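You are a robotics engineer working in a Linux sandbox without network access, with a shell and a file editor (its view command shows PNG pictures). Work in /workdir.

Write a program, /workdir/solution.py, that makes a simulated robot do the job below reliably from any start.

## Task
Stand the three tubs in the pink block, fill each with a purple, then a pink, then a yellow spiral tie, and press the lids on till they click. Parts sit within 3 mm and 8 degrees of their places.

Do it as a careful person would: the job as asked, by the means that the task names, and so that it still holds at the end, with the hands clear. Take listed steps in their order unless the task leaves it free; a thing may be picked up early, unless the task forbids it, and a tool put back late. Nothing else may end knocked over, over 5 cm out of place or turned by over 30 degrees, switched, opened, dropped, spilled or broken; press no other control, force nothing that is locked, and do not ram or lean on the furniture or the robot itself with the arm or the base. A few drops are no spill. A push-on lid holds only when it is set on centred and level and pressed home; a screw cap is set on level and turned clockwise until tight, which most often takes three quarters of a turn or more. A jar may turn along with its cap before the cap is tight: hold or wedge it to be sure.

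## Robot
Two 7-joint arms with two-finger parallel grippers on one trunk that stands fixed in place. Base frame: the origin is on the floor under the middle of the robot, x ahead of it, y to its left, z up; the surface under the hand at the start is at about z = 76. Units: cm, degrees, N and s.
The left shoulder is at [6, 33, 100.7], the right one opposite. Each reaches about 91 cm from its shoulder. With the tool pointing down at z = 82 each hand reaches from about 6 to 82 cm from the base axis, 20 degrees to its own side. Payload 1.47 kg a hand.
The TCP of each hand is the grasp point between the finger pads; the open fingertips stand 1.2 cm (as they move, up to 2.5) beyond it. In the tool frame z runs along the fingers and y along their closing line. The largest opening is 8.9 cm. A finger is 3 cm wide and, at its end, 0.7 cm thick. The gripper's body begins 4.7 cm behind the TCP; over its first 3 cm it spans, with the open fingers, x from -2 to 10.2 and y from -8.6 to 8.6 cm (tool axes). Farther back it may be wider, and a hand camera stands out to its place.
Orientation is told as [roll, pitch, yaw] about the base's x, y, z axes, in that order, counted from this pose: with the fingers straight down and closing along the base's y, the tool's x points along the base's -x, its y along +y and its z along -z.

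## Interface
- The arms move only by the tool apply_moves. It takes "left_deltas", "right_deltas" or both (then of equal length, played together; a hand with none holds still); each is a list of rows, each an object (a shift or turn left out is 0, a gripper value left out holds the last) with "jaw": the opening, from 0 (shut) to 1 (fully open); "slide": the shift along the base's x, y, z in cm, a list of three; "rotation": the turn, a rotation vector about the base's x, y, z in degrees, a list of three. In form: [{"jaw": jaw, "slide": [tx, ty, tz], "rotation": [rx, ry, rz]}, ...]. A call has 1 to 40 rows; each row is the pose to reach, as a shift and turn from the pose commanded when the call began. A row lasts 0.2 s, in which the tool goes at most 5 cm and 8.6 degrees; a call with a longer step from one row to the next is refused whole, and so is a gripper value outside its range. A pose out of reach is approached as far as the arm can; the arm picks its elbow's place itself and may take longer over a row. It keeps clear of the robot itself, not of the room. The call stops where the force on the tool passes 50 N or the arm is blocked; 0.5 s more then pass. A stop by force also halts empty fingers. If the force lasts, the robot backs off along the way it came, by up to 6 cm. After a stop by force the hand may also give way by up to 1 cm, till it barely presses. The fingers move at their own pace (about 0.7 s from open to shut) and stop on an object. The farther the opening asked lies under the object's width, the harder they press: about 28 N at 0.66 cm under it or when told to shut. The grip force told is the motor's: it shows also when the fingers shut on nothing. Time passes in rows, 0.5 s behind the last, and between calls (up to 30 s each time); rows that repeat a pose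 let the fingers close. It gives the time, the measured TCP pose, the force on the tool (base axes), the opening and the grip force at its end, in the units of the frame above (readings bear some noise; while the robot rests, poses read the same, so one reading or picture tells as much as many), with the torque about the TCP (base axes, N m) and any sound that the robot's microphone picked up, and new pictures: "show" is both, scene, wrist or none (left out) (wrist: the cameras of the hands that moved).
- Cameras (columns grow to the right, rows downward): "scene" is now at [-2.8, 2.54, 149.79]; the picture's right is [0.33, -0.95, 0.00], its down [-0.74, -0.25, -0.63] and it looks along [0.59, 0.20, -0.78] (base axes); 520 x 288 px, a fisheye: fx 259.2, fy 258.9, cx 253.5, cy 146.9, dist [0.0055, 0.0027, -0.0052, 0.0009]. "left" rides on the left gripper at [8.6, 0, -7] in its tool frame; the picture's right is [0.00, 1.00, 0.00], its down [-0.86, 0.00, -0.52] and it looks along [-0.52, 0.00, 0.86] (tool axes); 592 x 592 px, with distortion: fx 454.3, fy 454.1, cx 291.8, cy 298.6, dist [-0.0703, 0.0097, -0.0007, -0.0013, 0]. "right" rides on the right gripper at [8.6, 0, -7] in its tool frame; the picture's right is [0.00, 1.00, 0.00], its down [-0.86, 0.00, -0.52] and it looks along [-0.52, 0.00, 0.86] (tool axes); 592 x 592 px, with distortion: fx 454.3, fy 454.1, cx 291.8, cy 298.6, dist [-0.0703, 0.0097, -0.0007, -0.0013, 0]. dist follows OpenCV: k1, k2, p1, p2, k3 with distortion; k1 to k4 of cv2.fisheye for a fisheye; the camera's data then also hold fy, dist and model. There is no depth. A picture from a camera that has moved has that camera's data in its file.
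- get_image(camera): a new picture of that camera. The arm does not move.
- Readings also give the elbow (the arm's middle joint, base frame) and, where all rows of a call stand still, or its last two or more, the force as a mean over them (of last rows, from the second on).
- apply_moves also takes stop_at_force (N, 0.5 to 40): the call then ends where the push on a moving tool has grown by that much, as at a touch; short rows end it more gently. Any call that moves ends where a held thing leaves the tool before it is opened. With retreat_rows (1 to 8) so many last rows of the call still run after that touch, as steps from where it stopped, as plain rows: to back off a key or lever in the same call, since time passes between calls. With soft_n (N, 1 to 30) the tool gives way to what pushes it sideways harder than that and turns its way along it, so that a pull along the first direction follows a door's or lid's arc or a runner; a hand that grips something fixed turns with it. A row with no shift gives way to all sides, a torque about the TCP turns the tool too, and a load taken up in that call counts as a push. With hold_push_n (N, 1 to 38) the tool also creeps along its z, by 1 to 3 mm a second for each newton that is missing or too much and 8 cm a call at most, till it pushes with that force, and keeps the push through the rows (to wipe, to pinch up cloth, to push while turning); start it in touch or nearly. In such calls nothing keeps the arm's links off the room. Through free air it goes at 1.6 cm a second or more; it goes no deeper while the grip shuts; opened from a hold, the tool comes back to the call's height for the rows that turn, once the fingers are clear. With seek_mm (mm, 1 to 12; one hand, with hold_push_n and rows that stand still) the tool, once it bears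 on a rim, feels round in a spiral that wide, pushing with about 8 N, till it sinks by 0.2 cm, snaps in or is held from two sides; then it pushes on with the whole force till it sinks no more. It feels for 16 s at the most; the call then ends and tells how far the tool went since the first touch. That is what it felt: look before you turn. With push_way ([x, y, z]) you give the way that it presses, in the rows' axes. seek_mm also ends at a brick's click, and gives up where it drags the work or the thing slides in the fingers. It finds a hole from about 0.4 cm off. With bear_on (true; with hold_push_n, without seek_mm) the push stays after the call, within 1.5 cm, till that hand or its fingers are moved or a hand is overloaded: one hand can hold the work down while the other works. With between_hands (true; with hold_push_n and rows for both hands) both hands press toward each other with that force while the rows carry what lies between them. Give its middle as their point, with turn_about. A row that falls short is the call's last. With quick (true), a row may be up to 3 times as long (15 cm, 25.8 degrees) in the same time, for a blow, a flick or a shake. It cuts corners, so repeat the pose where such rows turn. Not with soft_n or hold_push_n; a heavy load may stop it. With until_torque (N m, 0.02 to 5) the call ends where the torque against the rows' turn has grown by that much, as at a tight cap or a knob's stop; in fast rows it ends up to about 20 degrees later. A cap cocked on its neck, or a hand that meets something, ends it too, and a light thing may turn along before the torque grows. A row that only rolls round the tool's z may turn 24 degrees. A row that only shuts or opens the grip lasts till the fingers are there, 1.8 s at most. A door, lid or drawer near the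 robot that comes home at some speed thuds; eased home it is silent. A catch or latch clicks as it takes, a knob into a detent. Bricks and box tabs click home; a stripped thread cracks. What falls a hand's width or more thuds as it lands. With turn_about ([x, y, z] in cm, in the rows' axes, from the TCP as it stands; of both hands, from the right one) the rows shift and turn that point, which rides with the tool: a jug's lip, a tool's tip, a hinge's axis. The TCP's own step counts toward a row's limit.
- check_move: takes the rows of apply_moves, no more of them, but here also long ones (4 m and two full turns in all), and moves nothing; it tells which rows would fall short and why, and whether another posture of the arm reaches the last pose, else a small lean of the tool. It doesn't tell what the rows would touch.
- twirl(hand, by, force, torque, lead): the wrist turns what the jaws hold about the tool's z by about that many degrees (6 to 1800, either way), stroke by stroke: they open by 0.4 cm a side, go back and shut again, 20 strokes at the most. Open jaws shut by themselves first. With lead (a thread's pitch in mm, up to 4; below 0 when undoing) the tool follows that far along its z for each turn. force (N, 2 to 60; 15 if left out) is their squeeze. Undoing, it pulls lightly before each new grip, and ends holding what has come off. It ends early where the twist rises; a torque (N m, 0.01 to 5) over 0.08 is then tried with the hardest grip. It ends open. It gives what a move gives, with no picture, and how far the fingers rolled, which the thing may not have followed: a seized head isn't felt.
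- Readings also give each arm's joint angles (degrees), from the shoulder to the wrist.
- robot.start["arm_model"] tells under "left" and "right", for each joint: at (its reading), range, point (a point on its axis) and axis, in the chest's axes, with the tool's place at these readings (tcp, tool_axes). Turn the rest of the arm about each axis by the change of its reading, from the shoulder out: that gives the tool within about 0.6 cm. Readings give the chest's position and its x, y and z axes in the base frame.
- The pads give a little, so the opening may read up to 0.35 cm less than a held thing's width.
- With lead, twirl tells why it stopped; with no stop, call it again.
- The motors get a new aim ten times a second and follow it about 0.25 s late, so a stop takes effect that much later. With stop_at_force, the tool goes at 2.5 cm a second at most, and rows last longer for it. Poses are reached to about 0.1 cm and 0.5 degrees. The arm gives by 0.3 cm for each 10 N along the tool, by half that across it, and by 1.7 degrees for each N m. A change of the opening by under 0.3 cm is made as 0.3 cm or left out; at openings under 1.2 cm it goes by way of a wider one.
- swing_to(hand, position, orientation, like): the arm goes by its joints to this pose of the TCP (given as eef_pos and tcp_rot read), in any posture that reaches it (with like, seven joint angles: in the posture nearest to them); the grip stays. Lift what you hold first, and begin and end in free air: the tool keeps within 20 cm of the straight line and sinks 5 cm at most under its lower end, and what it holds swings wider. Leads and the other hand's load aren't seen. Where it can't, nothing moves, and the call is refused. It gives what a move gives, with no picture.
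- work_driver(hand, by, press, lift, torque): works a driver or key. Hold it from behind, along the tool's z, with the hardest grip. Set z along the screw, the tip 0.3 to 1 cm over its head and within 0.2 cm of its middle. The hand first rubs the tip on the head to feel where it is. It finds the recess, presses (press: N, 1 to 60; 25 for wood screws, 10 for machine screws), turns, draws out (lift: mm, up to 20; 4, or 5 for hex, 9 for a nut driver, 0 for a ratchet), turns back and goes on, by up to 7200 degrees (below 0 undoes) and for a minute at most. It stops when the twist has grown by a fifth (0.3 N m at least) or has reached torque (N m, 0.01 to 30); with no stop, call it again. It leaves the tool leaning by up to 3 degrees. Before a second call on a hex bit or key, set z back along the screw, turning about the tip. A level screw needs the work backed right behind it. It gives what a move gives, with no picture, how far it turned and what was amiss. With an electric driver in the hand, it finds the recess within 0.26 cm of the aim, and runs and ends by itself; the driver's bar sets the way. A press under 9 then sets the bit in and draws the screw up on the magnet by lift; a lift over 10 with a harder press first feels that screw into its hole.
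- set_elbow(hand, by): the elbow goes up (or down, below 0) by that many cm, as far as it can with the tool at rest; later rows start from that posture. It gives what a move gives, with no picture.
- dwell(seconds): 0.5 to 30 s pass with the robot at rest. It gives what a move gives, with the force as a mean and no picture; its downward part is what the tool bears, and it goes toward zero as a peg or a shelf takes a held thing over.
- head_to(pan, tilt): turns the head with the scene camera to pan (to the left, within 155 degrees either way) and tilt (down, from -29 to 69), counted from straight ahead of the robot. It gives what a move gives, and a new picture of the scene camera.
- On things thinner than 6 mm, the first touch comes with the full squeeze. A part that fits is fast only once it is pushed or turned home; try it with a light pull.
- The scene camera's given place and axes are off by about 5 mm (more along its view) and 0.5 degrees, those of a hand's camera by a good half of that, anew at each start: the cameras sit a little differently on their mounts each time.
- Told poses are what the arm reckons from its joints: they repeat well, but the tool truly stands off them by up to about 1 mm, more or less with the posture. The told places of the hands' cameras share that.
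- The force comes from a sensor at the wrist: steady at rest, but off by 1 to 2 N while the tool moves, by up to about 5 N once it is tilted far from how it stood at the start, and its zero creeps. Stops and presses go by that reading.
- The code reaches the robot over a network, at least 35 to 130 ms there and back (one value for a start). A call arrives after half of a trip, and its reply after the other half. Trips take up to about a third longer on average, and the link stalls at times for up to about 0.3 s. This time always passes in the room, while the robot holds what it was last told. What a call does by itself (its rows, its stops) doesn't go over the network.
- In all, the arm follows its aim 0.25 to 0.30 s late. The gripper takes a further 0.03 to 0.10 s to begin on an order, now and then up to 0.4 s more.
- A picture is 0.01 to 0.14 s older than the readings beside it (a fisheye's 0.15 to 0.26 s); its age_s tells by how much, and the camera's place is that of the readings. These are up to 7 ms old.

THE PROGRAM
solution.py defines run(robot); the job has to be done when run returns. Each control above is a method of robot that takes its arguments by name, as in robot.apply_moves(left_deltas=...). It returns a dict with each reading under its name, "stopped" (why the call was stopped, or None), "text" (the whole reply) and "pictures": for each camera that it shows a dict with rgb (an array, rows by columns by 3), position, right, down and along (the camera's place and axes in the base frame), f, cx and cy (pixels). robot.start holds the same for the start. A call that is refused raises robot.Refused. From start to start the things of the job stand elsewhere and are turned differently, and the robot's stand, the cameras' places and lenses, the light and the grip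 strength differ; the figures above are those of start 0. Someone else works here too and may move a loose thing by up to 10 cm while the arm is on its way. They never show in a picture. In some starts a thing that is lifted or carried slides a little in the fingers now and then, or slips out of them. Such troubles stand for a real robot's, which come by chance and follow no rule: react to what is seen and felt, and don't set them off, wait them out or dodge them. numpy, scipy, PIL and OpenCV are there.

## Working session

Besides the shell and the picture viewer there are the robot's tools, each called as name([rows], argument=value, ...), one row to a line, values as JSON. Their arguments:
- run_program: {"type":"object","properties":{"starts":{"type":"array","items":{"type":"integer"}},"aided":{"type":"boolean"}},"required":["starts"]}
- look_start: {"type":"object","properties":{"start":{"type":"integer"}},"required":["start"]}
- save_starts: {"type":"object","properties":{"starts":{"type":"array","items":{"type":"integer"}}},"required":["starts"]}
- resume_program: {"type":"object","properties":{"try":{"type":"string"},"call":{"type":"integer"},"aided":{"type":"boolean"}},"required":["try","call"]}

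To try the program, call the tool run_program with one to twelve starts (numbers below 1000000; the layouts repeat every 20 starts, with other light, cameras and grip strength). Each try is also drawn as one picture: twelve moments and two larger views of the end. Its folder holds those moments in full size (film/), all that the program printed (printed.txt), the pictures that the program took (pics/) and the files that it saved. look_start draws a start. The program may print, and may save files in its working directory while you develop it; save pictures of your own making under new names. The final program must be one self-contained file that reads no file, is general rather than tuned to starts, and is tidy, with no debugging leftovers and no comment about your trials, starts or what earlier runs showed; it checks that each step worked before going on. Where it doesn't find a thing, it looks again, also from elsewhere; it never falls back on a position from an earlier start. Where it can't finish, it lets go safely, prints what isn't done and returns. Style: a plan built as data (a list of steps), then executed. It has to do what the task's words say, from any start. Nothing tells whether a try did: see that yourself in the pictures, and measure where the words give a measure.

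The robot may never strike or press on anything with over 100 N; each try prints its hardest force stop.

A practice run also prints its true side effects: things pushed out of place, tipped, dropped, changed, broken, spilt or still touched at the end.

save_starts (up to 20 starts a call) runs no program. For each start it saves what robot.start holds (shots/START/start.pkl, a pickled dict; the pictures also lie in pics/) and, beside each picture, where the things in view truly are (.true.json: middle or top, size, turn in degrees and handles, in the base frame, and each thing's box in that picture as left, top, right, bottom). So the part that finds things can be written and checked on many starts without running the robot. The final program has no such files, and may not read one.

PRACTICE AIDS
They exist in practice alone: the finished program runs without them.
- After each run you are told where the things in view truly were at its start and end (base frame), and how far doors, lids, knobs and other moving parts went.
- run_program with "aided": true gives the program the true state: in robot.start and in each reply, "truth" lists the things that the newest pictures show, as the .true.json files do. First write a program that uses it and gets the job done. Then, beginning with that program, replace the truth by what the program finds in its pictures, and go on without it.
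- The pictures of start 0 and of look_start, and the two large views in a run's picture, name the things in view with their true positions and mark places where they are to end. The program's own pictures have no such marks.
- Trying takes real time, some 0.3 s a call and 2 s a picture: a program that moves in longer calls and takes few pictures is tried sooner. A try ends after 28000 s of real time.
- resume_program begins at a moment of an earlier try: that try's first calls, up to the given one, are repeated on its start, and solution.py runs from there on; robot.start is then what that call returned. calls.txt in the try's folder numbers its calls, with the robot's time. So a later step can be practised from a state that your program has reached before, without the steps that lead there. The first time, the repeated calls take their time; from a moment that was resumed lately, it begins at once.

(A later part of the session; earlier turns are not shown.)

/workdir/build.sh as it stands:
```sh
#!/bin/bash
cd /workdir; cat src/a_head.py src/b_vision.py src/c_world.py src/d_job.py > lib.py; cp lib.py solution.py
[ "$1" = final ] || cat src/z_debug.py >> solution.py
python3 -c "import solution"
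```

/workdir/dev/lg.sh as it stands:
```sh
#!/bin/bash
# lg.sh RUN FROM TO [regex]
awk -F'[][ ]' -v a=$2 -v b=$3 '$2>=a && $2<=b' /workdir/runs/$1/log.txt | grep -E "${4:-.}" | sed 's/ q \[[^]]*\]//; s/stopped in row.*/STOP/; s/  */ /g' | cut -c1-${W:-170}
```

```bash
cd /workdir && cat src/c_world.py src/z_debug.py dev/x_drop.py
```

```text
# ------------------------------------------------------------------------- what is on the table

def clearest(sightings):
    """The sightings that clash with no more certain one."""
    parts = []
    for part in sorted(sightings, key=lambda each: -each.certainty):
        if not any(part.clashes(other) for other in parts):
            parts.append(part)
    return parts


class Scene:
    """What the cameras have shown of the table so far."""

    def __init__(self):
        self.block, self.card, self.basins, self.loose, self.fitted = None, None, [], [], []

    def note_basins(self, view):
        for centre, score in spot_basins(view, Chart(view.tcp - 36, view.tcp + 36, 0.2)):
            known = [each for each in self.basins if apart(each[0], centre) < 1.5 * BASIN_RADIUS]
            if not known or score > known[0][1] - 0.1 or (apart(known[0][0], centre) > 1.5 and score > 0.35):
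                self.basins = [each for each in self.basins if apart(each[0], centre) >= 1.5 * BASIN_RADIUS]
                self.basins.append((centre, score))

    def note_block(self, *views, cover=None):
        """Finds the block anew, first of all where it was; None if these views do not show it."""
        covers = [part for part in self.seated() if part.kind is LID] + ([cover] if cover else [])
        ranked = []
        for view in views:
            known = [fit_block(view, self.block, covers, reaches) for reaches in ((4, 2), (10, 5, 2)) if self.block]
            fresh = spot_blocks(view, Chart(view.tcp - 45, view.tcp + 45, 0.25), covers)
            ranked += [(block.score + 0.05, block) for block in known] + [(block.score, block) for block in fresh]
        score, block = max(ranked, key=lambda each: each[0], default=(0, None))
        if score < 0.07:
            return None
        self.block = block
        return block

    def spot_parts(self, view):
        """The loose parts that a view seems to show."""
        height = view.eye[2] - TABLE
        middle = view.eye + view.axes[:, 2] * height * 0.95
        table = Chart(middle - 0.8 * height, middle + 0.8 * height)
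        block = Chart(self.block.top - 16, self.block.top + 16)
        hints = spot_lids(view, table, TABLE) + spot_tubs(view, table, TABLE) + spot_tubs(view, block, BLOCK_TOP)
        for name in COLOURS + ("black",):
            hints += spot_ties(view, table, BASIN_FLOOR, name) + spot_ties(view, block, BLOCK_TOP, name)
        parts = [self.grounded(view, hint) for hint in hints]
        parts = [locate(view, part, 0.4) for part in parts if self.may_be_loose(view, part)]
        return [part for part in parts if part.certainty > self.doubt(part)]

    def doubt(self, part):
        """How certain a sighting has to be: ties belong in the basins, and the other parts do not."""
        if self.in_basin(part.centre):
            return 0.7 if part.kind is TIE else 1.6
        return 1.2

    def note_parts(self, *views):
        """Replaces what was known of the loose parts by what these views show, and returns that."""
        def outdated(old):
            return any(old.name == new.name and old.clashes(new) for new in found) or any(
                apart(old.centre, view.eye) < 0.8 * (view.eye[2] - TABLE) and view.seen(old.hull(0.8)).all()
                for view in views)

        found = clearest([part for view in views for part in self.spot_parts(view)])
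        self.loose = clearest(found + [old for old in self.loose if not outdated(old)])
        return [part for part in found if part in self.loose]

    def spot_stray(self, views, name):
        """A tie or lid under the hand that is neither loose nor fitted as far as is known; or None."""
        hidden = [part.hull(0.3) for part in self.loose + self.seated() if part.name == name]
        if name == "pink":
            for point in self.block.outline()[0]:
                depth = BLOCK_TOP - TABLE if self.block_gap(at_height(point, TABLE)) > -0.1 else 0
                hidden.append(point + box_points((-0.3, -0.3, -depth), (0.3, 0.3, 0), 2))
        middle = np.mean([view.tcp for view in views], 0)
        patches = [patch for patch in spot_patches(views, Chart(middle - 13, middle + 13), name, hidden)
                   if self.card_gap(np.linspace(views[0].eye, patch.centre, 40)).min() > 0.5]
        return max(patches, key=lambda patch: patch.score, default=None)

    def grounded(self, view, part):
        """A part, moved along the line of sight till it rests on the block, a basin's floor or the table."""
        sight = part.centre - view.eye
        on_block, in_basin, on_table = (view.eye + sight * (floor + part.kind.height / 2 - view.eye[2]) / sight[2]
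                                        for floor in (BLOCK_TOP, BASIN_FLOOR, TABLE))
        if self.block_gap(at_height(on_block, TABLE)) < 0:
            return Part(part.name, on_block)
        return Part(part.name, in_basin if self.in_basin(in_basin) else on_table)

    def may_be_loose(self, view, part):
        """False for what is half hidden, fitted already, an empty socket or only printed on the leaflet."""
        radius = part.kind.radius
        sight = part.centre + part.kind.height / 2 * UP - view.eye
        behind = view.eye + sight * (BLOCK_TOP - view.eye[2]) / sight[2]
        return (view.seen(part.hull()).mean() > 0.8
                and all(apart(part.centre, seated.centre) > TUB.radius + radius - 0.8 for seated in self.seated())
                and all(apart(behind, self.block.socket(socket)) > 1.3 for socket in SOCKETS)
                and (part.underside > BLOCK_TOP - 0.1 or self.block_gap(at_height(part.centre, TABLE)) > radius - 0.6)
                and self.card_gap(np.linspace(view.eye, part.centre, 40)).min() > 0)

    def in_basin(self, point):
        return any(apart(centre, point) < BASIN_MOUTH_RADIUS for centre, _ in self.basins)

    def seat(self, name, socket):
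        """A part as it is to sit at that socket."""
        if name == "tub":
            z = SOCKET_FLOOR + TUB.height / 2
        elif name == "lid":
            z = LID_TOP - LID.height / 2
        else:
            z = SOCKET_FLOOR + TUB_FLOOR + TIE.height * (COLOURS.index(name) + 0.5)
        return Part(name, self.block.socket(socket) + (z - BLOCK_TOP) * UP)

    def seated(self):
        return [self.seat(name, socket) for name, socket in self.fitted]

    def block_gap(self, points):
        local = (points - self.block.top) @ turn(UP, self.block.yaw)
        beyond = np.stack([np.abs(local[..., 0]) - BLOCK_WIDTH / 2,
                           np.abs(local[..., 1]) - BLOCK_LENGTH / 2, local[..., 2]])
        return beyond.max(0)

    def card_gap(self, points):
        if self.card is None:
            return np.full(len(points), np.inf)
        x, y, z = ((points - self.card[0]) @ turn(UP, self.card[1])).T
        normal = unit(np.array([CARD_HEIGHT, CARD_DEPTH / 2]))
        off_face = (np.abs(x - CARD_DEPTH / 2) - CARD_DEPTH / 2) * normal[0] + z * normal[1]
        return np.maximum.reduce([off_face, np.abs(y) - CARD_WIDTH / 2, z - CARD_HEIGHT])

    def gaps(self, points, apart_from=None):
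        """The distance of each point from the nearest thing that stands on the table."""
        z = points[:, 2]
        gaps = [self.block_gap(points) + 1.0 * (z > BLOCK_TOP + 0.3), self.card_gap(points) - 0.5]
        for centre, _ in self.basins:
            radius = np.hypot(*(points[:, :2] - centre).T)
            inner = np.interp(z, [BASIN_FLOOR, BASIN_FLOOR + 1, BASIN_TOP],
                              [BASIN_FLOOR_RADIUS, BASIN_FLOOR_RADIUS + 0.6, BASIN_MOUTH_RADIUS])
            gaps.append(np.maximum.reduce([inner - radius, radius - BASIN_RADIUS - 0.3, z - BASIN_TOP]))
        for part in self.loose + self.seated():
            if apart_from is None or apart(part.centre, apart_from) > 0.5:
                radius = np.hypot(*(points - part.centre)[:, :2].T)
                gaps.append(np.maximum(radius - part.kind.radius, z - part.hull()[:, 2].max()))
        return np.min(gaps, 0)


# ------------------------------------------------------------------------------------- the arms

class Trouble(Exception):
    """A step did not go as meant; it may be tried again."""


def tool_axes(pose):
    return Rotation.from_euler("xyz", pose[3:], degrees=True).as_matrix() * [-1, 1, -1]


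def shifted(pose, by):
    return pose + np.r_[by, 0, 0, 0]


def lifted(pose, by):
    return shifted(pose, by * UP)


def raised_to(pose, z):
    return lifted(pose, max(0.0, z - pose[2]))


def hand_points(opening):
    """Points that fill the hand, in the tool frame."""
    fingers = np.concatenate([box_points(low, high, 1.1) for low, high in FINGER_BOXES])
    return np.concatenate(on_fingers(fingers, opening) + [box_points(*box, 3.0) for box in BODY_BOXES])


class Arm:
    """One arm with its camera. Poses are (x, y, z, roll, pitch, yaw); the yaw is not wrapped."""

    def __init__(self, robot, side):
        self.robot, self.side, self.reply = robot, side, robot.start
        self.sign = 1 if side == "left" else -1
        self.shoulder = np.add(robot.start["arm_model"][side]["point"][0], robot.start["chest position"])
        self.mount, self.balance = np.zeros(6), np.ones(3)
        self.aim = np.r_[self.reading("eef_pos"), self.reading("tcp_rot")].astype(float)
        self.load = None  # the held part, in the tool frame
        self.sounds = ""

    def reading(self, name):
        return self.reply[f"{self.side}_{name}"]

    def pose(self):
        pose = np.r_[self.reading("eef_pos"), self.reading("tcp_rot")].astype(float)
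        pose[5] = self.aim[5] + (pose[5] - self.aim[5] + 180) % 360 - 180
        return pose

    def yaws(self, point):
        """The yaws that the wrist allows over a point: the camera cannot face the shoulder."""
        return bearing(point - self.shoulder) + np.arange(14, 216, 4) * self.sign

    def upright_at(self, point):
        """The pose at a point with the fingers straight down and the present yaw."""
        return np.r_[point, 0, 0, self.aim[5]]

    def row(self, pose):
        rotation = Rotation.from_matrix(tool_axes(pose) @ tool_axes(self.aim).T)
        return {"slide": (pose - self.aim)[:3].tolist(), "rotation": rotation.as_rotvec(degrees=True).tolist()}

    def steps(self, path, pace, swing=8.0):
        """The poses along a path from the present aim, at most pace and swing apart."""
        poses = [self.aim]
        for goal in path:
            change = goal - poses[-1]
            count = int(np.ceil(max(np.linalg.norm(change[:3]) / pace, np.abs(change[3:]).sum() / swing)))
            poses.extend(np.linspace(poses[-1], goal, count + 1)[1:])
        return poses[1:] or poses

    def can_follow(self, path):
        rows = [self.row(pose) for pose in self.steps(path, 25, 60)]
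        return "fall short" not in self.robot.check_move(**{f"{self.side}_deltas": rows})["text"]

    def move(self, path, pace=4.0, opening=None, pause=0, touch=None):
        """Follows a path. With touch, it ends at that force, and the result tells whether it did."""
        poses = self.steps(path, pace)
        poses += poses[-1:] * pause
        jaw = {} if opening is None else {"jaw": min(1.0, opening / FULL_OPENING)}
        options = {"stop_at_force": touch} if touch else {}
        for first in range(0, len(poses), 40):
            leg = poses[first:first + 40]
            options[f"{self.side}_deltas"] = [dict(self.row(pose), **jaw) for pose in leg]
            self.reply = self.robot.apply_moves(**options)
            self.sounds += str(self.reply.get("heard", ""))
            stopped = self.reply["stopped"]
            self.aim = leg[len(leg) // 2] if stopped else leg[-1]
            error = np.abs(self.pose() - self.aim)
            astray = not touch and (error[:3].max() > 0.6 or error[3:].max() > 3)
            if stopped or astray:
                self.aim = self.pose()
            let_go = "held thing left" in (stopped or "")
            if self.load and (let_go or self.reading("opening") < self.load.kind.grip + 0.12):
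                self.load = None
                raise Trouble("it slipped out of the fingers")
            if let_go:
                return self.move(poses[-1:], pace, opening, pause, touch)
            if stopped and touch:
                return True
            if stopped or astray:
                raise Trouble(stopped or f"the {self.side} hand fell short")
        return False

    def wipe(self, shifts, force):
        """Slides the hand through level shifts while it keeps pressing down, and lifts it off."""
        rows = [self.row(pose) for pose in self.steps([shifted(self.aim, by) for by in shifts], 0.2)]
        self.robot.apply_moves(hold_push_n=force, **{f"{self.side}_deltas": rows})
        self.reply = self.robot.apply_moves(**{f"{self.side}_deltas": [{"slide": [0, 0, z]} for z in (0.5, 2, 2)]})
        self.aim = self.pose()

    def straighten(self):
        """Puts the elbow back over the line from shoulder to hand if it has wandered off."""
        joints = self.reading("joint angles")
        if max(abs(joints[2]), abs(joints[4])) < 22:
            return
        self.move([raised_to(self.aim, TABLE + 16)])
        out = bearing(self.aim[:3] - self.shoulder)
        like = [-self.sign * out, 10, 0, joints[3], 0, 170 - joints[3], self.sign * (self.aim[5] - out) - 180]
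        with suppress(self.robot.Refused):
            self.reply = self.robot.swing_to(hand=self.side, position=self.aim[:3].tolist(),
                                             orientation=self.aim[3:].tolist(), like=list(map(float, like)))

    def set_fingers(self, opening):
        self.move([], opening=opening, pause=1)

    def picture(self):
        return self.robot.get_image(camera=self.side)["pictures"][self.side], self.reading("opening")

    def look(self):
        return View(*self.picture(), self.mount, self.balance)

    def held(self, view):
        """The load as the view shows it, in the base frame."""
        return locate_held(view, Part(self.load.name, view.from_tool(self.load.centre), axis=-view.tool[:, 2]))

    def release(self):
        opening = max(self.load.kind.opening - 0.2, self.reading("opening") + 0.6)
        self.load = None
        self.set_fingers(opening)




# ---- development logging
import pickle as _pk, time as _time, traceback as _tb
np.set_printoptions(precision=2, suppress=True, linewidth=200)
_S = dict(n=0, truth=[], t=0, log=None, last={})
def _log(*a):
    if _S['log'] is None: _S['log'] = open('log.txt', 'w')
    print(f"[{_S['n']} {_S['t']}]", *a, file=_S['log'], flush=True)
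_TN = {'tub': 'tie tub', 'lid': 'tub lid', 'tie': 'spiral hair tie'}
def _true(p):
    c = [t for t in _S['truth'] if t['name'] == _TN.get(p.name, _TN['tie'])]
    if not c: return ''
    t = min(c, key=lambda t: np.linalg.norm(t['centre'] - p.centre))
    return f" err{p.centre - t['centre']} ttilt {t['tilt']}" if apart(p.centre, t['centre']) < 3 else ' ?'
def _fmt(x):
    if isinstance(x, Part): return f"<{x.name} {x.centre} s{x.score:.2f} t{x.tilt:.1f}{_true(x)}>"
    if isinstance(x, Arm): return x.side
    if isinstance(x, (View, Job, Scene)): return ''
    if isinstance(x, Block): return f"<block {x.top} {x.yaw:.1f} s{x.score:.2f}>"
    if isinstance(x, (list, tuple)): return '(' + ' '.join(map(_fmt, x)) + ')'
    if isinstance(x, float): return f'{x:.2f}'
    return str(x)
def _trace(owner, name, enter=False):
    if (name not in owner) if isinstance(owner, dict) else not hasattr(owner, name): return
    f = owner[name] if isinstance(owner, dict) else getattr(owner, name)
    def g(*a, **k):
        if enter: _log('>>', name, _fmt(a))
        try: r = f(*a, **k)
        except Trouble as e:
            _log('!!', name, e); raise
        if not enter: _log(name, '->', _fmt(r))
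        return r
    if isinstance(owner, dict): owner[name] = g
    else: setattr(owner, name, g)
for _n in 'put_in press_home pick set_down line_up recover survey salvage loosen'.split(): _trace(Job, _n, True)
for _n in 'choose find_again inspect push'.split(): _trace(Job, _n)
_trace(Scene, 'spot_stray'); _trace(Job, 'stance'); _trace(Scene, 'note_block'); _trace(Scene, 'note_parts'); _trace(globals(), 'locate_held'); _trace(globals(), 'calibrate'); _trace(globals(), 'spot_card')
class _Spy:
    def __init__(s, r): s.r = r; s.start = r.start; s.Refused = r.Refused
    def __getattr__(s, name):
        def f(**k):
            r = getattr(s.r, name)(**k); _S['n'] += 1
            if 'time' in r: _S['t'] = r['time']; _S['last'] = r
            if name == 'get_image':
                _S['truth'] = r.get('truth', []); c = k['camera']
                arm = [a for a in _S['job'].arms if a.side == c]
                if arm: _pk.dump(dict(pic=r['pictures'][c], truth=_S['truth'], opening=arm[0].reading('opening'), mount=arm[0].mount, balance=arm[0].balance, side=c, load=arm[0].load and vars(arm[0].load), fitted=list(_S['job'].scene.fitted), card=_S['job'].scene.card, basins=_S['job'].scene.basins, block=_S['job'].scene.block and vars(_S['job'].scene.block)), open(f"v{_S['n']:04d}.pkl", 'wb'))
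                _log('pic', c)
            elif name in ('apply_moves', 'swing_to'):
                h = k.get('hand') or ('left' if 'left_deltas' in k else 'right')
                _log('   mv', h[0], len(k.get(h + '_deltas', [])), r[h + '_eef_pos'], r[h + '_tcp_rot'], 'F', r[h + '_contact_force'], 'o', r[h + '_opening'], r[h + '_grip_force'], 'q', np.round(r[h + '_joint angles']).astype(int), (r['stopped'] or '')[:90], r.get('heard', ''))
            elif name == 'check_move': _log('   check', r['text'][:200])
            return r
        return f
_run, _init = run, Job.__init__
def _i(self, robot): _S['job'] = self; _init(self, robot)
Job.__init__ = _i
def run(robot):
    t0 = _time.time()
    try:
        _run(_Spy(robot))
        if '_after' in globals(): _after(_S['job'])
    except Exception: _log(_tb.format_exc()); raise
    finally: _log('wall', round(_time.time() - t0), 'cpu', round(_time.process_time()))

# dev only: lets the load go at an awkward place of its carry, as a slip would
_D = dict(seen=set(), rng=None, step=None, armed=False)
_P = dict(tub=0.0, lid=1.0, tie=1.0)
_pi = Job.put_in
def _pi2(self, name, socket):
    _D['step'] = (name, socket); return _pi(self, name, socket)
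Job.put_in = _pi2
_tr = Job.travel
def _tr2(job, goal, opening=None):
    arm = job.arm
    if _D['rng'] is None: _D['rng'] = np.random.default_rng(int(arm.robot.start['pictures']['left']['rgb'].mean() * 1000))
    rng = _D['rng']
    if not arm.load or _D['step'] in _D['seen'] or apart(goal, job.scene.block.socket(_D['step'][1])) > 2: return _tr(job, goal, opening)
    _D['seen'].add(_D['step'])
    if rng.random() >= _P.get(arm.load.name, _P['tie']): return _tr(job, goal, opening)
    kind = arm.load.kind; path = job.route(arm, goal)
    fine = [p for p in arm.steps(path, 0.25, 0.8) if p[2] > path[1][2] - 0.01 and apart(p, arm.aim) > 1]
    gaps = job.scene.gaps(np.array([at_height(p, BASIN_FLOOR) for p in fine])) - kind.radius
    i = int(rng.choice(np.flatnonzero(gaps < 0.2))); spot = fine[i]; j = max(i - 3, 0)
    before = arm.steps([path[0]] + fine[j % 10:j + 1:10], 2.6); after = [fine[min(j + k, len(fine) - 1)] for k in (10, 20)]
    jaw = (2 * kind.radius + 0.8) / FULL_OPENING; key = arm.side + '_deltas'
    rows = [arm.row(p) for p in before + after]
    for r in rows[len(before):]: r['jaw'] = jaw
    arm.robot.apply_moves(**{key: rows[-40:]}); arm.aim = after[-1]
    arm.reply = arm.robot.apply_moves(**{key: [{'jaw': kind.grip / FULL_OPENING}]})
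    _log('DROP', arm.load.name, _D['step'], spot[:3].round(1)); arm.load = None
    raise Trouble('it slipped out of the fingers')
Job.travel = _tr2
_print = print
def print(*a, **k):
    if 'file' in k or ':' not in str(a[0])[12:]: _print(*[str(x)[:150] if 'file' not in k else x for x in a], **k)
```

```bash
cd /workdir && for r in 016_start212 016_start213; do echo == $r; ls runs/$r | grep -v '^v[0-9]' | head -20; tail -30 runs/$r/printed.txt | cut -c1-200; done
```

```text
== 016_start212
calls.txt
film
film.png
log.txt
pics
printed.txt
solution.py
Not done: set a lid on the right tub; press the right lid home; set a lid on the middle tub; press the middle lid home; set a lid on the left tub; pre
== 016_start213
calls.txt
film
film.png
log.txt
pics
printed.txt
solution.py
Not done: set a lid on the right tub; press the right lid home; set a lid on the left tub; press the left lid home
```

```bash
cd /workdir && for r in 016_start212 016_start213; do echo == $r; grep -n "put_in.*lid" runs/$r/log.txt | head -1; n=$(grep "put_in.*lid" runs/$r/log.txt | head -1 | awk -F'[][ ]' '{print $2}'); W=200 dev/lg.sh $r $n 99999 'DROP|!!|>> (put_in|salvage|loosen|pick|press)|stray|push|inspect' | head -60; done
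```

```text
== 016_start212
854:[458 739.7] >> put_in ( lid right)
[458 739.7] push -> -0.05
[458 739.7] >> put_in ( lid right)
[459 739.7] >> pick ( <lid [33.44 2.37 76.62] s0.86 t0.0 err[-0.06 -0.03 0.03] ttilt 0> [ 33.44 2.37 78.4 0. 0. -26.14])
[468 756.5] DROP lid ('lid', 'right') [55.9 5.8 85.8]
[468 756.5] !! line_up it slipped out of the fingers
[468 756.5] !! put_in it slipped out of the fingers
[471 758.8] >> put_in ( lid right)
[475 762.3] spot_stray -> <lid [49.58 4.55 76.5 ] s0.68 t0.0 err[ 0.28 0.05 -0.1 ] ttilt 180>
[475 762.3] >> salvage ( <lid [49.58 4.55 76.5 ] s0.68 t0.0 err[ 0.28 0.05 -0.1 ] ttilt 180>)
[484 781.3] !! put_in it lay askew
[487 784.1] >> put_in ( lid right)
[491 787.6] spot_stray -> <lid [46.85 10.74 77.5 ] s0.78 t0.0>
[491 787.6] >> salvage ( <lid [46.85 10.74 77.5 ] s0.78 t0.0>)
[500 807.1] !! put_in it lay askew
[503 809.8] >> put_in ( lid right)
[507 813.0] spot_stray -> <lid [43.18 19.63 76.5 ] s0.73 t0.0 err[ 0.28 0.03 -0.1 ] ttilt 180>
[507 813.0] >> salvage ( <lid [43.18 19.63 76.5 ] s0.73 t0.0 err[ 0.28 0.03 -0.1 ] ttilt 180>)
[516 832.7] !! put_in it lay askew
[519 835.3] >> put_in ( lid right)
[520 835.3] >> pick ( <lid [46.96 10.86 76.62] s0.84 t0.0> [46.96 10.86 78.4 0. 0. 9.61])
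[523 839.4] >> loosen ( <lid [46.96 10.86 76.62] s0.84 t0.0>)
[527 850.0] !! pick it could not be gripped where it lay
[527 850.0] !! put_in it could not be gripped where it lay
[530 852.9] >> put_in ( lid right)
[534 856.2] spot_stray -> <lid [48.97 11.16 77.25] s0.78 t0.0>
[534 856.2] >> salvage ( <lid [48.97 11.16 77.25] s0.78 t0.0>)
[543 875.6] !! put_in it lay askew
[546 878.2] >> put_in ( lid right)
[550 881.6] spot_stray -> <lid [50.42 30.17 78.5 ] s0.71 t0.0 ?>
[550 881.6] >> salvage ( <lid [50.42 30.17 78.5 ] s0.71 t0.0 ?>)
[554 891.1] !! put_in it lay askew
[557 894.2] >> put_in ( lid right)
[561 897.7] spot_stray -> <lid [60.34 38.84 82.75] s0.54 t0.0 ?>
[561 897.7] >> salvage ( <lid [60.34 38.84 82.75] s0.54 t0.0 ?>)
[565 907.6] !! put_in it lay askew
[568 910.1] >> put_in ( lid middle)
[572 913.0] spot_stray -> <lid [51.38 30.97 77.75] s0.43 t0.0 ?>
[572 913.0] >> salvage ( <lid [51.38 30.97 77.75] s0.43 t0.0 ?>)
[576 921.8] !! put_in it lay askew
[579 924.8] >> put_in ( lid middle)
[583 927.9] spot_stray -> <lid [42.64 19.96 76.5 ] s0.48 t0.0 err[-0.26 0.26 -0.1 ] ttilt 180>
[583 927.9] >> salvage ( <lid [42.64 19.96 76.5 ] s0.48 t0.0 err[-0.26 0.26 -0.1 ] ttilt 180>)
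[592 950.5] !! put_in it lay askew
[595 953.1] >> put_in ( lid middle)
[596 953.1] >> pick ( <lid [47.38 10.85 76.62] s0.84 t0.0 err[0.08 0.05 0.03] ttilt 180> [47.38 10.85 78.4 0. 0. 21.84])
[600 959.3] !! find_again it is no longer where it was seen
[600 959.3] !! pick it is no longer where it was seen
[600 959.3] !! put_in it is no longer where it was seen
[603 962.5] >> put_in ( lid middle)
[607 965.9] spot_stray -> <lid [47.23 10.78 77.5 ] s0.77 t0.0 err[-0.07 -0.02 0.9 ] ttilt 180>
[607 965.9] >> salvage ( <lid [47.23 10.78 77.5 ] s0.77 t0.0 err[-0.07 -0.02 0.9 ] ttilt 180>)
[616 985.4] !! put_in it lay askew
[619 988.0] >> put_in ( lid middle)
[620 988.0] >> pick ( <lid [30.69 15.43 76.62] s0.85 t0.0> [30.69 15.43 78.4 0. 0. 10.57])
[629 1004.7] DROP lid ('lid', 'middle') [53.9 13.9 84.8]
[629 1004.7] !! line_up it slipped out of the fingers
[629 1004.7] !! put_in it slipped out of the fingers
[632 1007.1] >> put_in ( lid middle)
[636 1010.5] spot_stray -> <lid [49.16 12.26 77. ] s0.67 t0.0>
[636 1010.5] >> salvage ( <lid [49.16 12.26 77. ] s0.67 t0.0>)
== 016_start213
798:[437 684.9] >> put_in ( lid right)
[437 684.9] push -> -0.00
[437 684.9] >> put_in ( lid right)
[438 684.9] >> pick ( <lid [29.89 7.23 76.62] s0.83 t0.0 err[-0.01 0.03 0.03] ttilt 0> [29.89 7.23 78.4 0. 0. 26.85])
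[447 701.7] DROP lid ('lid', 'right') [52.5 10.6 84.8]
[447 701.7] !! line_up it slipped out of the fingers
[447 701.7] !! put_in it slipped out of the fingers
[450 704.2] >> put_in ( lid right)
[454 707.6] spot_stray -> <lid [46.85 9.14 76.5 ] s0.72 t0.0 err[ 0.05 -0.06 -0.1 ] ttilt 180>
[454 707.6] >> salvage ( <lid [46.85 9.14 76.5 ] s0.72 t0.0 err[ 0.05 -0.06 -0.1 ] ttilt 180>)
[463 727.0] !! put_in it lay askew
[466 729.8] >> put_in ( lid right)
[467 729.8] >> pick ( <lid [42.27 15.32 76.62] s0.91 t0.0 err[-0.03 -0.08 0.03] ttilt 180> [42.27 15.32 78.4 0. 0. 16.02])
[489 767.8] !! put_in it caught on the edge
[497 782.1] >> put_in ( lid right)
[498 782.1] >> pick ( <lid [42.42 15.36 76.62] s1.00 t0.0 ?> [42.42 15.36 78.4 0. 0. 16.17])
[520 820.0] !! put_in it caught on the edge
[528 834.0] >> put_in ( lid right)
[529 834.0] >> pick ( <lid [42.4 15.36 76.62] s1.00 t0.0 ?> [42.4 15.36 78.4 0. 0. 16.14])
[551 872.1] !! put_in it caught on the edge
[559 886.6] >> put_in ( lid right)
[560 886.6] >> pick ( <lid [42.4 15.35 76.62] s1.00 t0.0 ?> [42.4 15.35 78.4 0. 0. 16.13])
[582 923.8] !! put_in it caught on the edge
[590 938.3] >> put_in ( lid right)
[591 938.3] >> pick ( <lid [42.43 15.34 76.62] s1.00 t0.0 ?> [42.43 15.34 78.4 0. 0. 16.14])
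[613 976.5] !! put_in it caught on the edge
[621 991.1] >> put_in ( lid right)
[622 991.1] >> pick ( <lid [42.42 15.34 76.62] s1.00 t0.0 ?> [42.42 15.34 78.4 0. 0. 16.13])
[644 1029.0] !! put_in it caught on the edge
[652 1043.4] >> put_in ( lid middle)
[653 1043.4] >> pick ( <lid [42.43 15.34 76.62] s1.00 t0.0 ?> [42.43 15.34 78.4 0. 0. 16.14])
[662 1058.1] DROP lid ('lid', 'middle') [48.8 17.7 84.8]
[662 1058.1] !! line_up it slipped out of the fingers
[662 1058.1] !! put_in it slipped out of the fingers
[665 1060.7] >> put_in ( lid middle)
[669 1063.9] spot_stray -> <lid [48.36 17.74 77.25] s0.77 t0.0 err[ 0.16 0.04 -0.75] ttilt 146>
[669 1063.9] >> salvage ( <lid [48.36 17.74 77.25] s0.77 t0.0 err[ 0.16 0.04 -0.75] ttilt 146>)
[678 1082.5] !! put_in it lay askew
[681 1085.2] >> put_in ( lid middle)
[682 1085.2] >> pick ( <lid [29.22 15.6 76.62] s0.93 t0.0 err[ 0.02 -0. 0.03] ttilt 0> [29.22 15.6 78.4 0. 0. 17.17])
[697 1110.8] inspect -> <lid [53.48 18.76 80.01] s0.74 t0.0 err[ 0.08 -0.04 -0.09] ttilt 0>
[701 1117.9] push -> 0.13
[701 1117.9] >> press_home ( lid middle)
[705 1125.5] push -> -0.00
[707 1126.9] inspect -> <lid [53.42 18.69 79.97] s0.88 t0.0 err[ 0.02 -0.11 -0.03] ttilt 0>
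[707 1126.9] >> put_in ( lid left)
[708 1126.9] >> pick ( <lid [43.47 15.63 76.62] s0.90 t0.0 err[ 0.07 -0.07 0.03] ttilt 180> [43.47 15.63 78.4 0. 0. 17.14])
[717 1142.7] DROP lid ('lid', 'left') [47.6 24.8 84.7]
[717 1142.7] !! line_up it slipped out of the fingers
[717 1142.7] !! put_in it slipped out of the fingers
[720 1145.2] >> put_in ( lid left)
[724 1148.4] spot_stray -> <lid [50.85 25.97 77.25] s0.73 t0.0 err[ 1.05 0.27 -3.55] ttilt 180>
[726 1151.1] inspect -> <lid [50.59 25.71 79.99] s0.57 t0.0 err[ 0.79 0.01 -0.81] ttilt 180>
[730 1157.9] push -> 0.65
[730 1157.9] >> salvage ( <lid [51.07 26.21 80.99] s1.00 t0.0 err[1.27 0.51 0.19] ttilt 180>)
[740 1177.0] >> pick ( <lid [42.45 15.29 76.62] s1.00 t0.0 ?> [42.45 15.29 78.4 0. 0. 16.1 ])
[742 1178.4] !! find_again it is no longer where it was seen
[742 1178.4] !! pick it is no longer where it was seen
[742 1178.4] !! put_in it is no longer where it was seen
[745 1181.2] >> put_in ( lid left)
[746 1181.2] >> pick ( <lid [41.03 14.88 76.62] s0.91 t0.0 err[ 0.03 -0.02 0.03] ttilt 180> [41.03 14.88 78.4 0. 0. 18.66])
```

View /workdir/runs/016_start212/film.png

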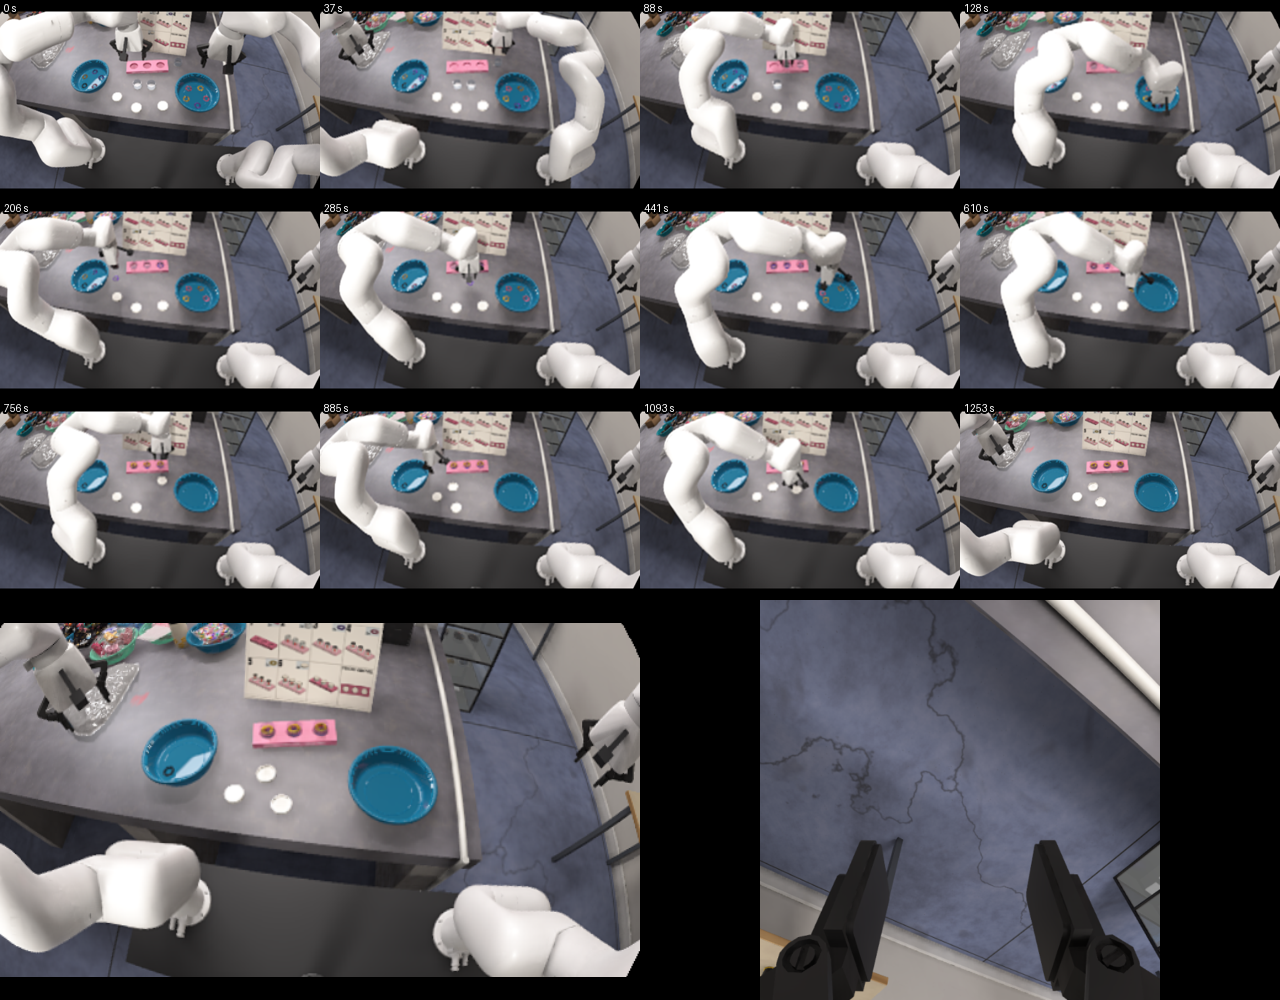

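```bash
cd /workdir && cp -r src src_v3 && ./build.sh final && wc -l solution.py && tail -3 solution.py
```

```text
1312 solution.py
            done.add(step.label)
    undone = [step.label for step in plan if step.label not in done]
    print("Not done: " + "; ".join(undone) if undone else "All three tubs are filled and closed.")
```

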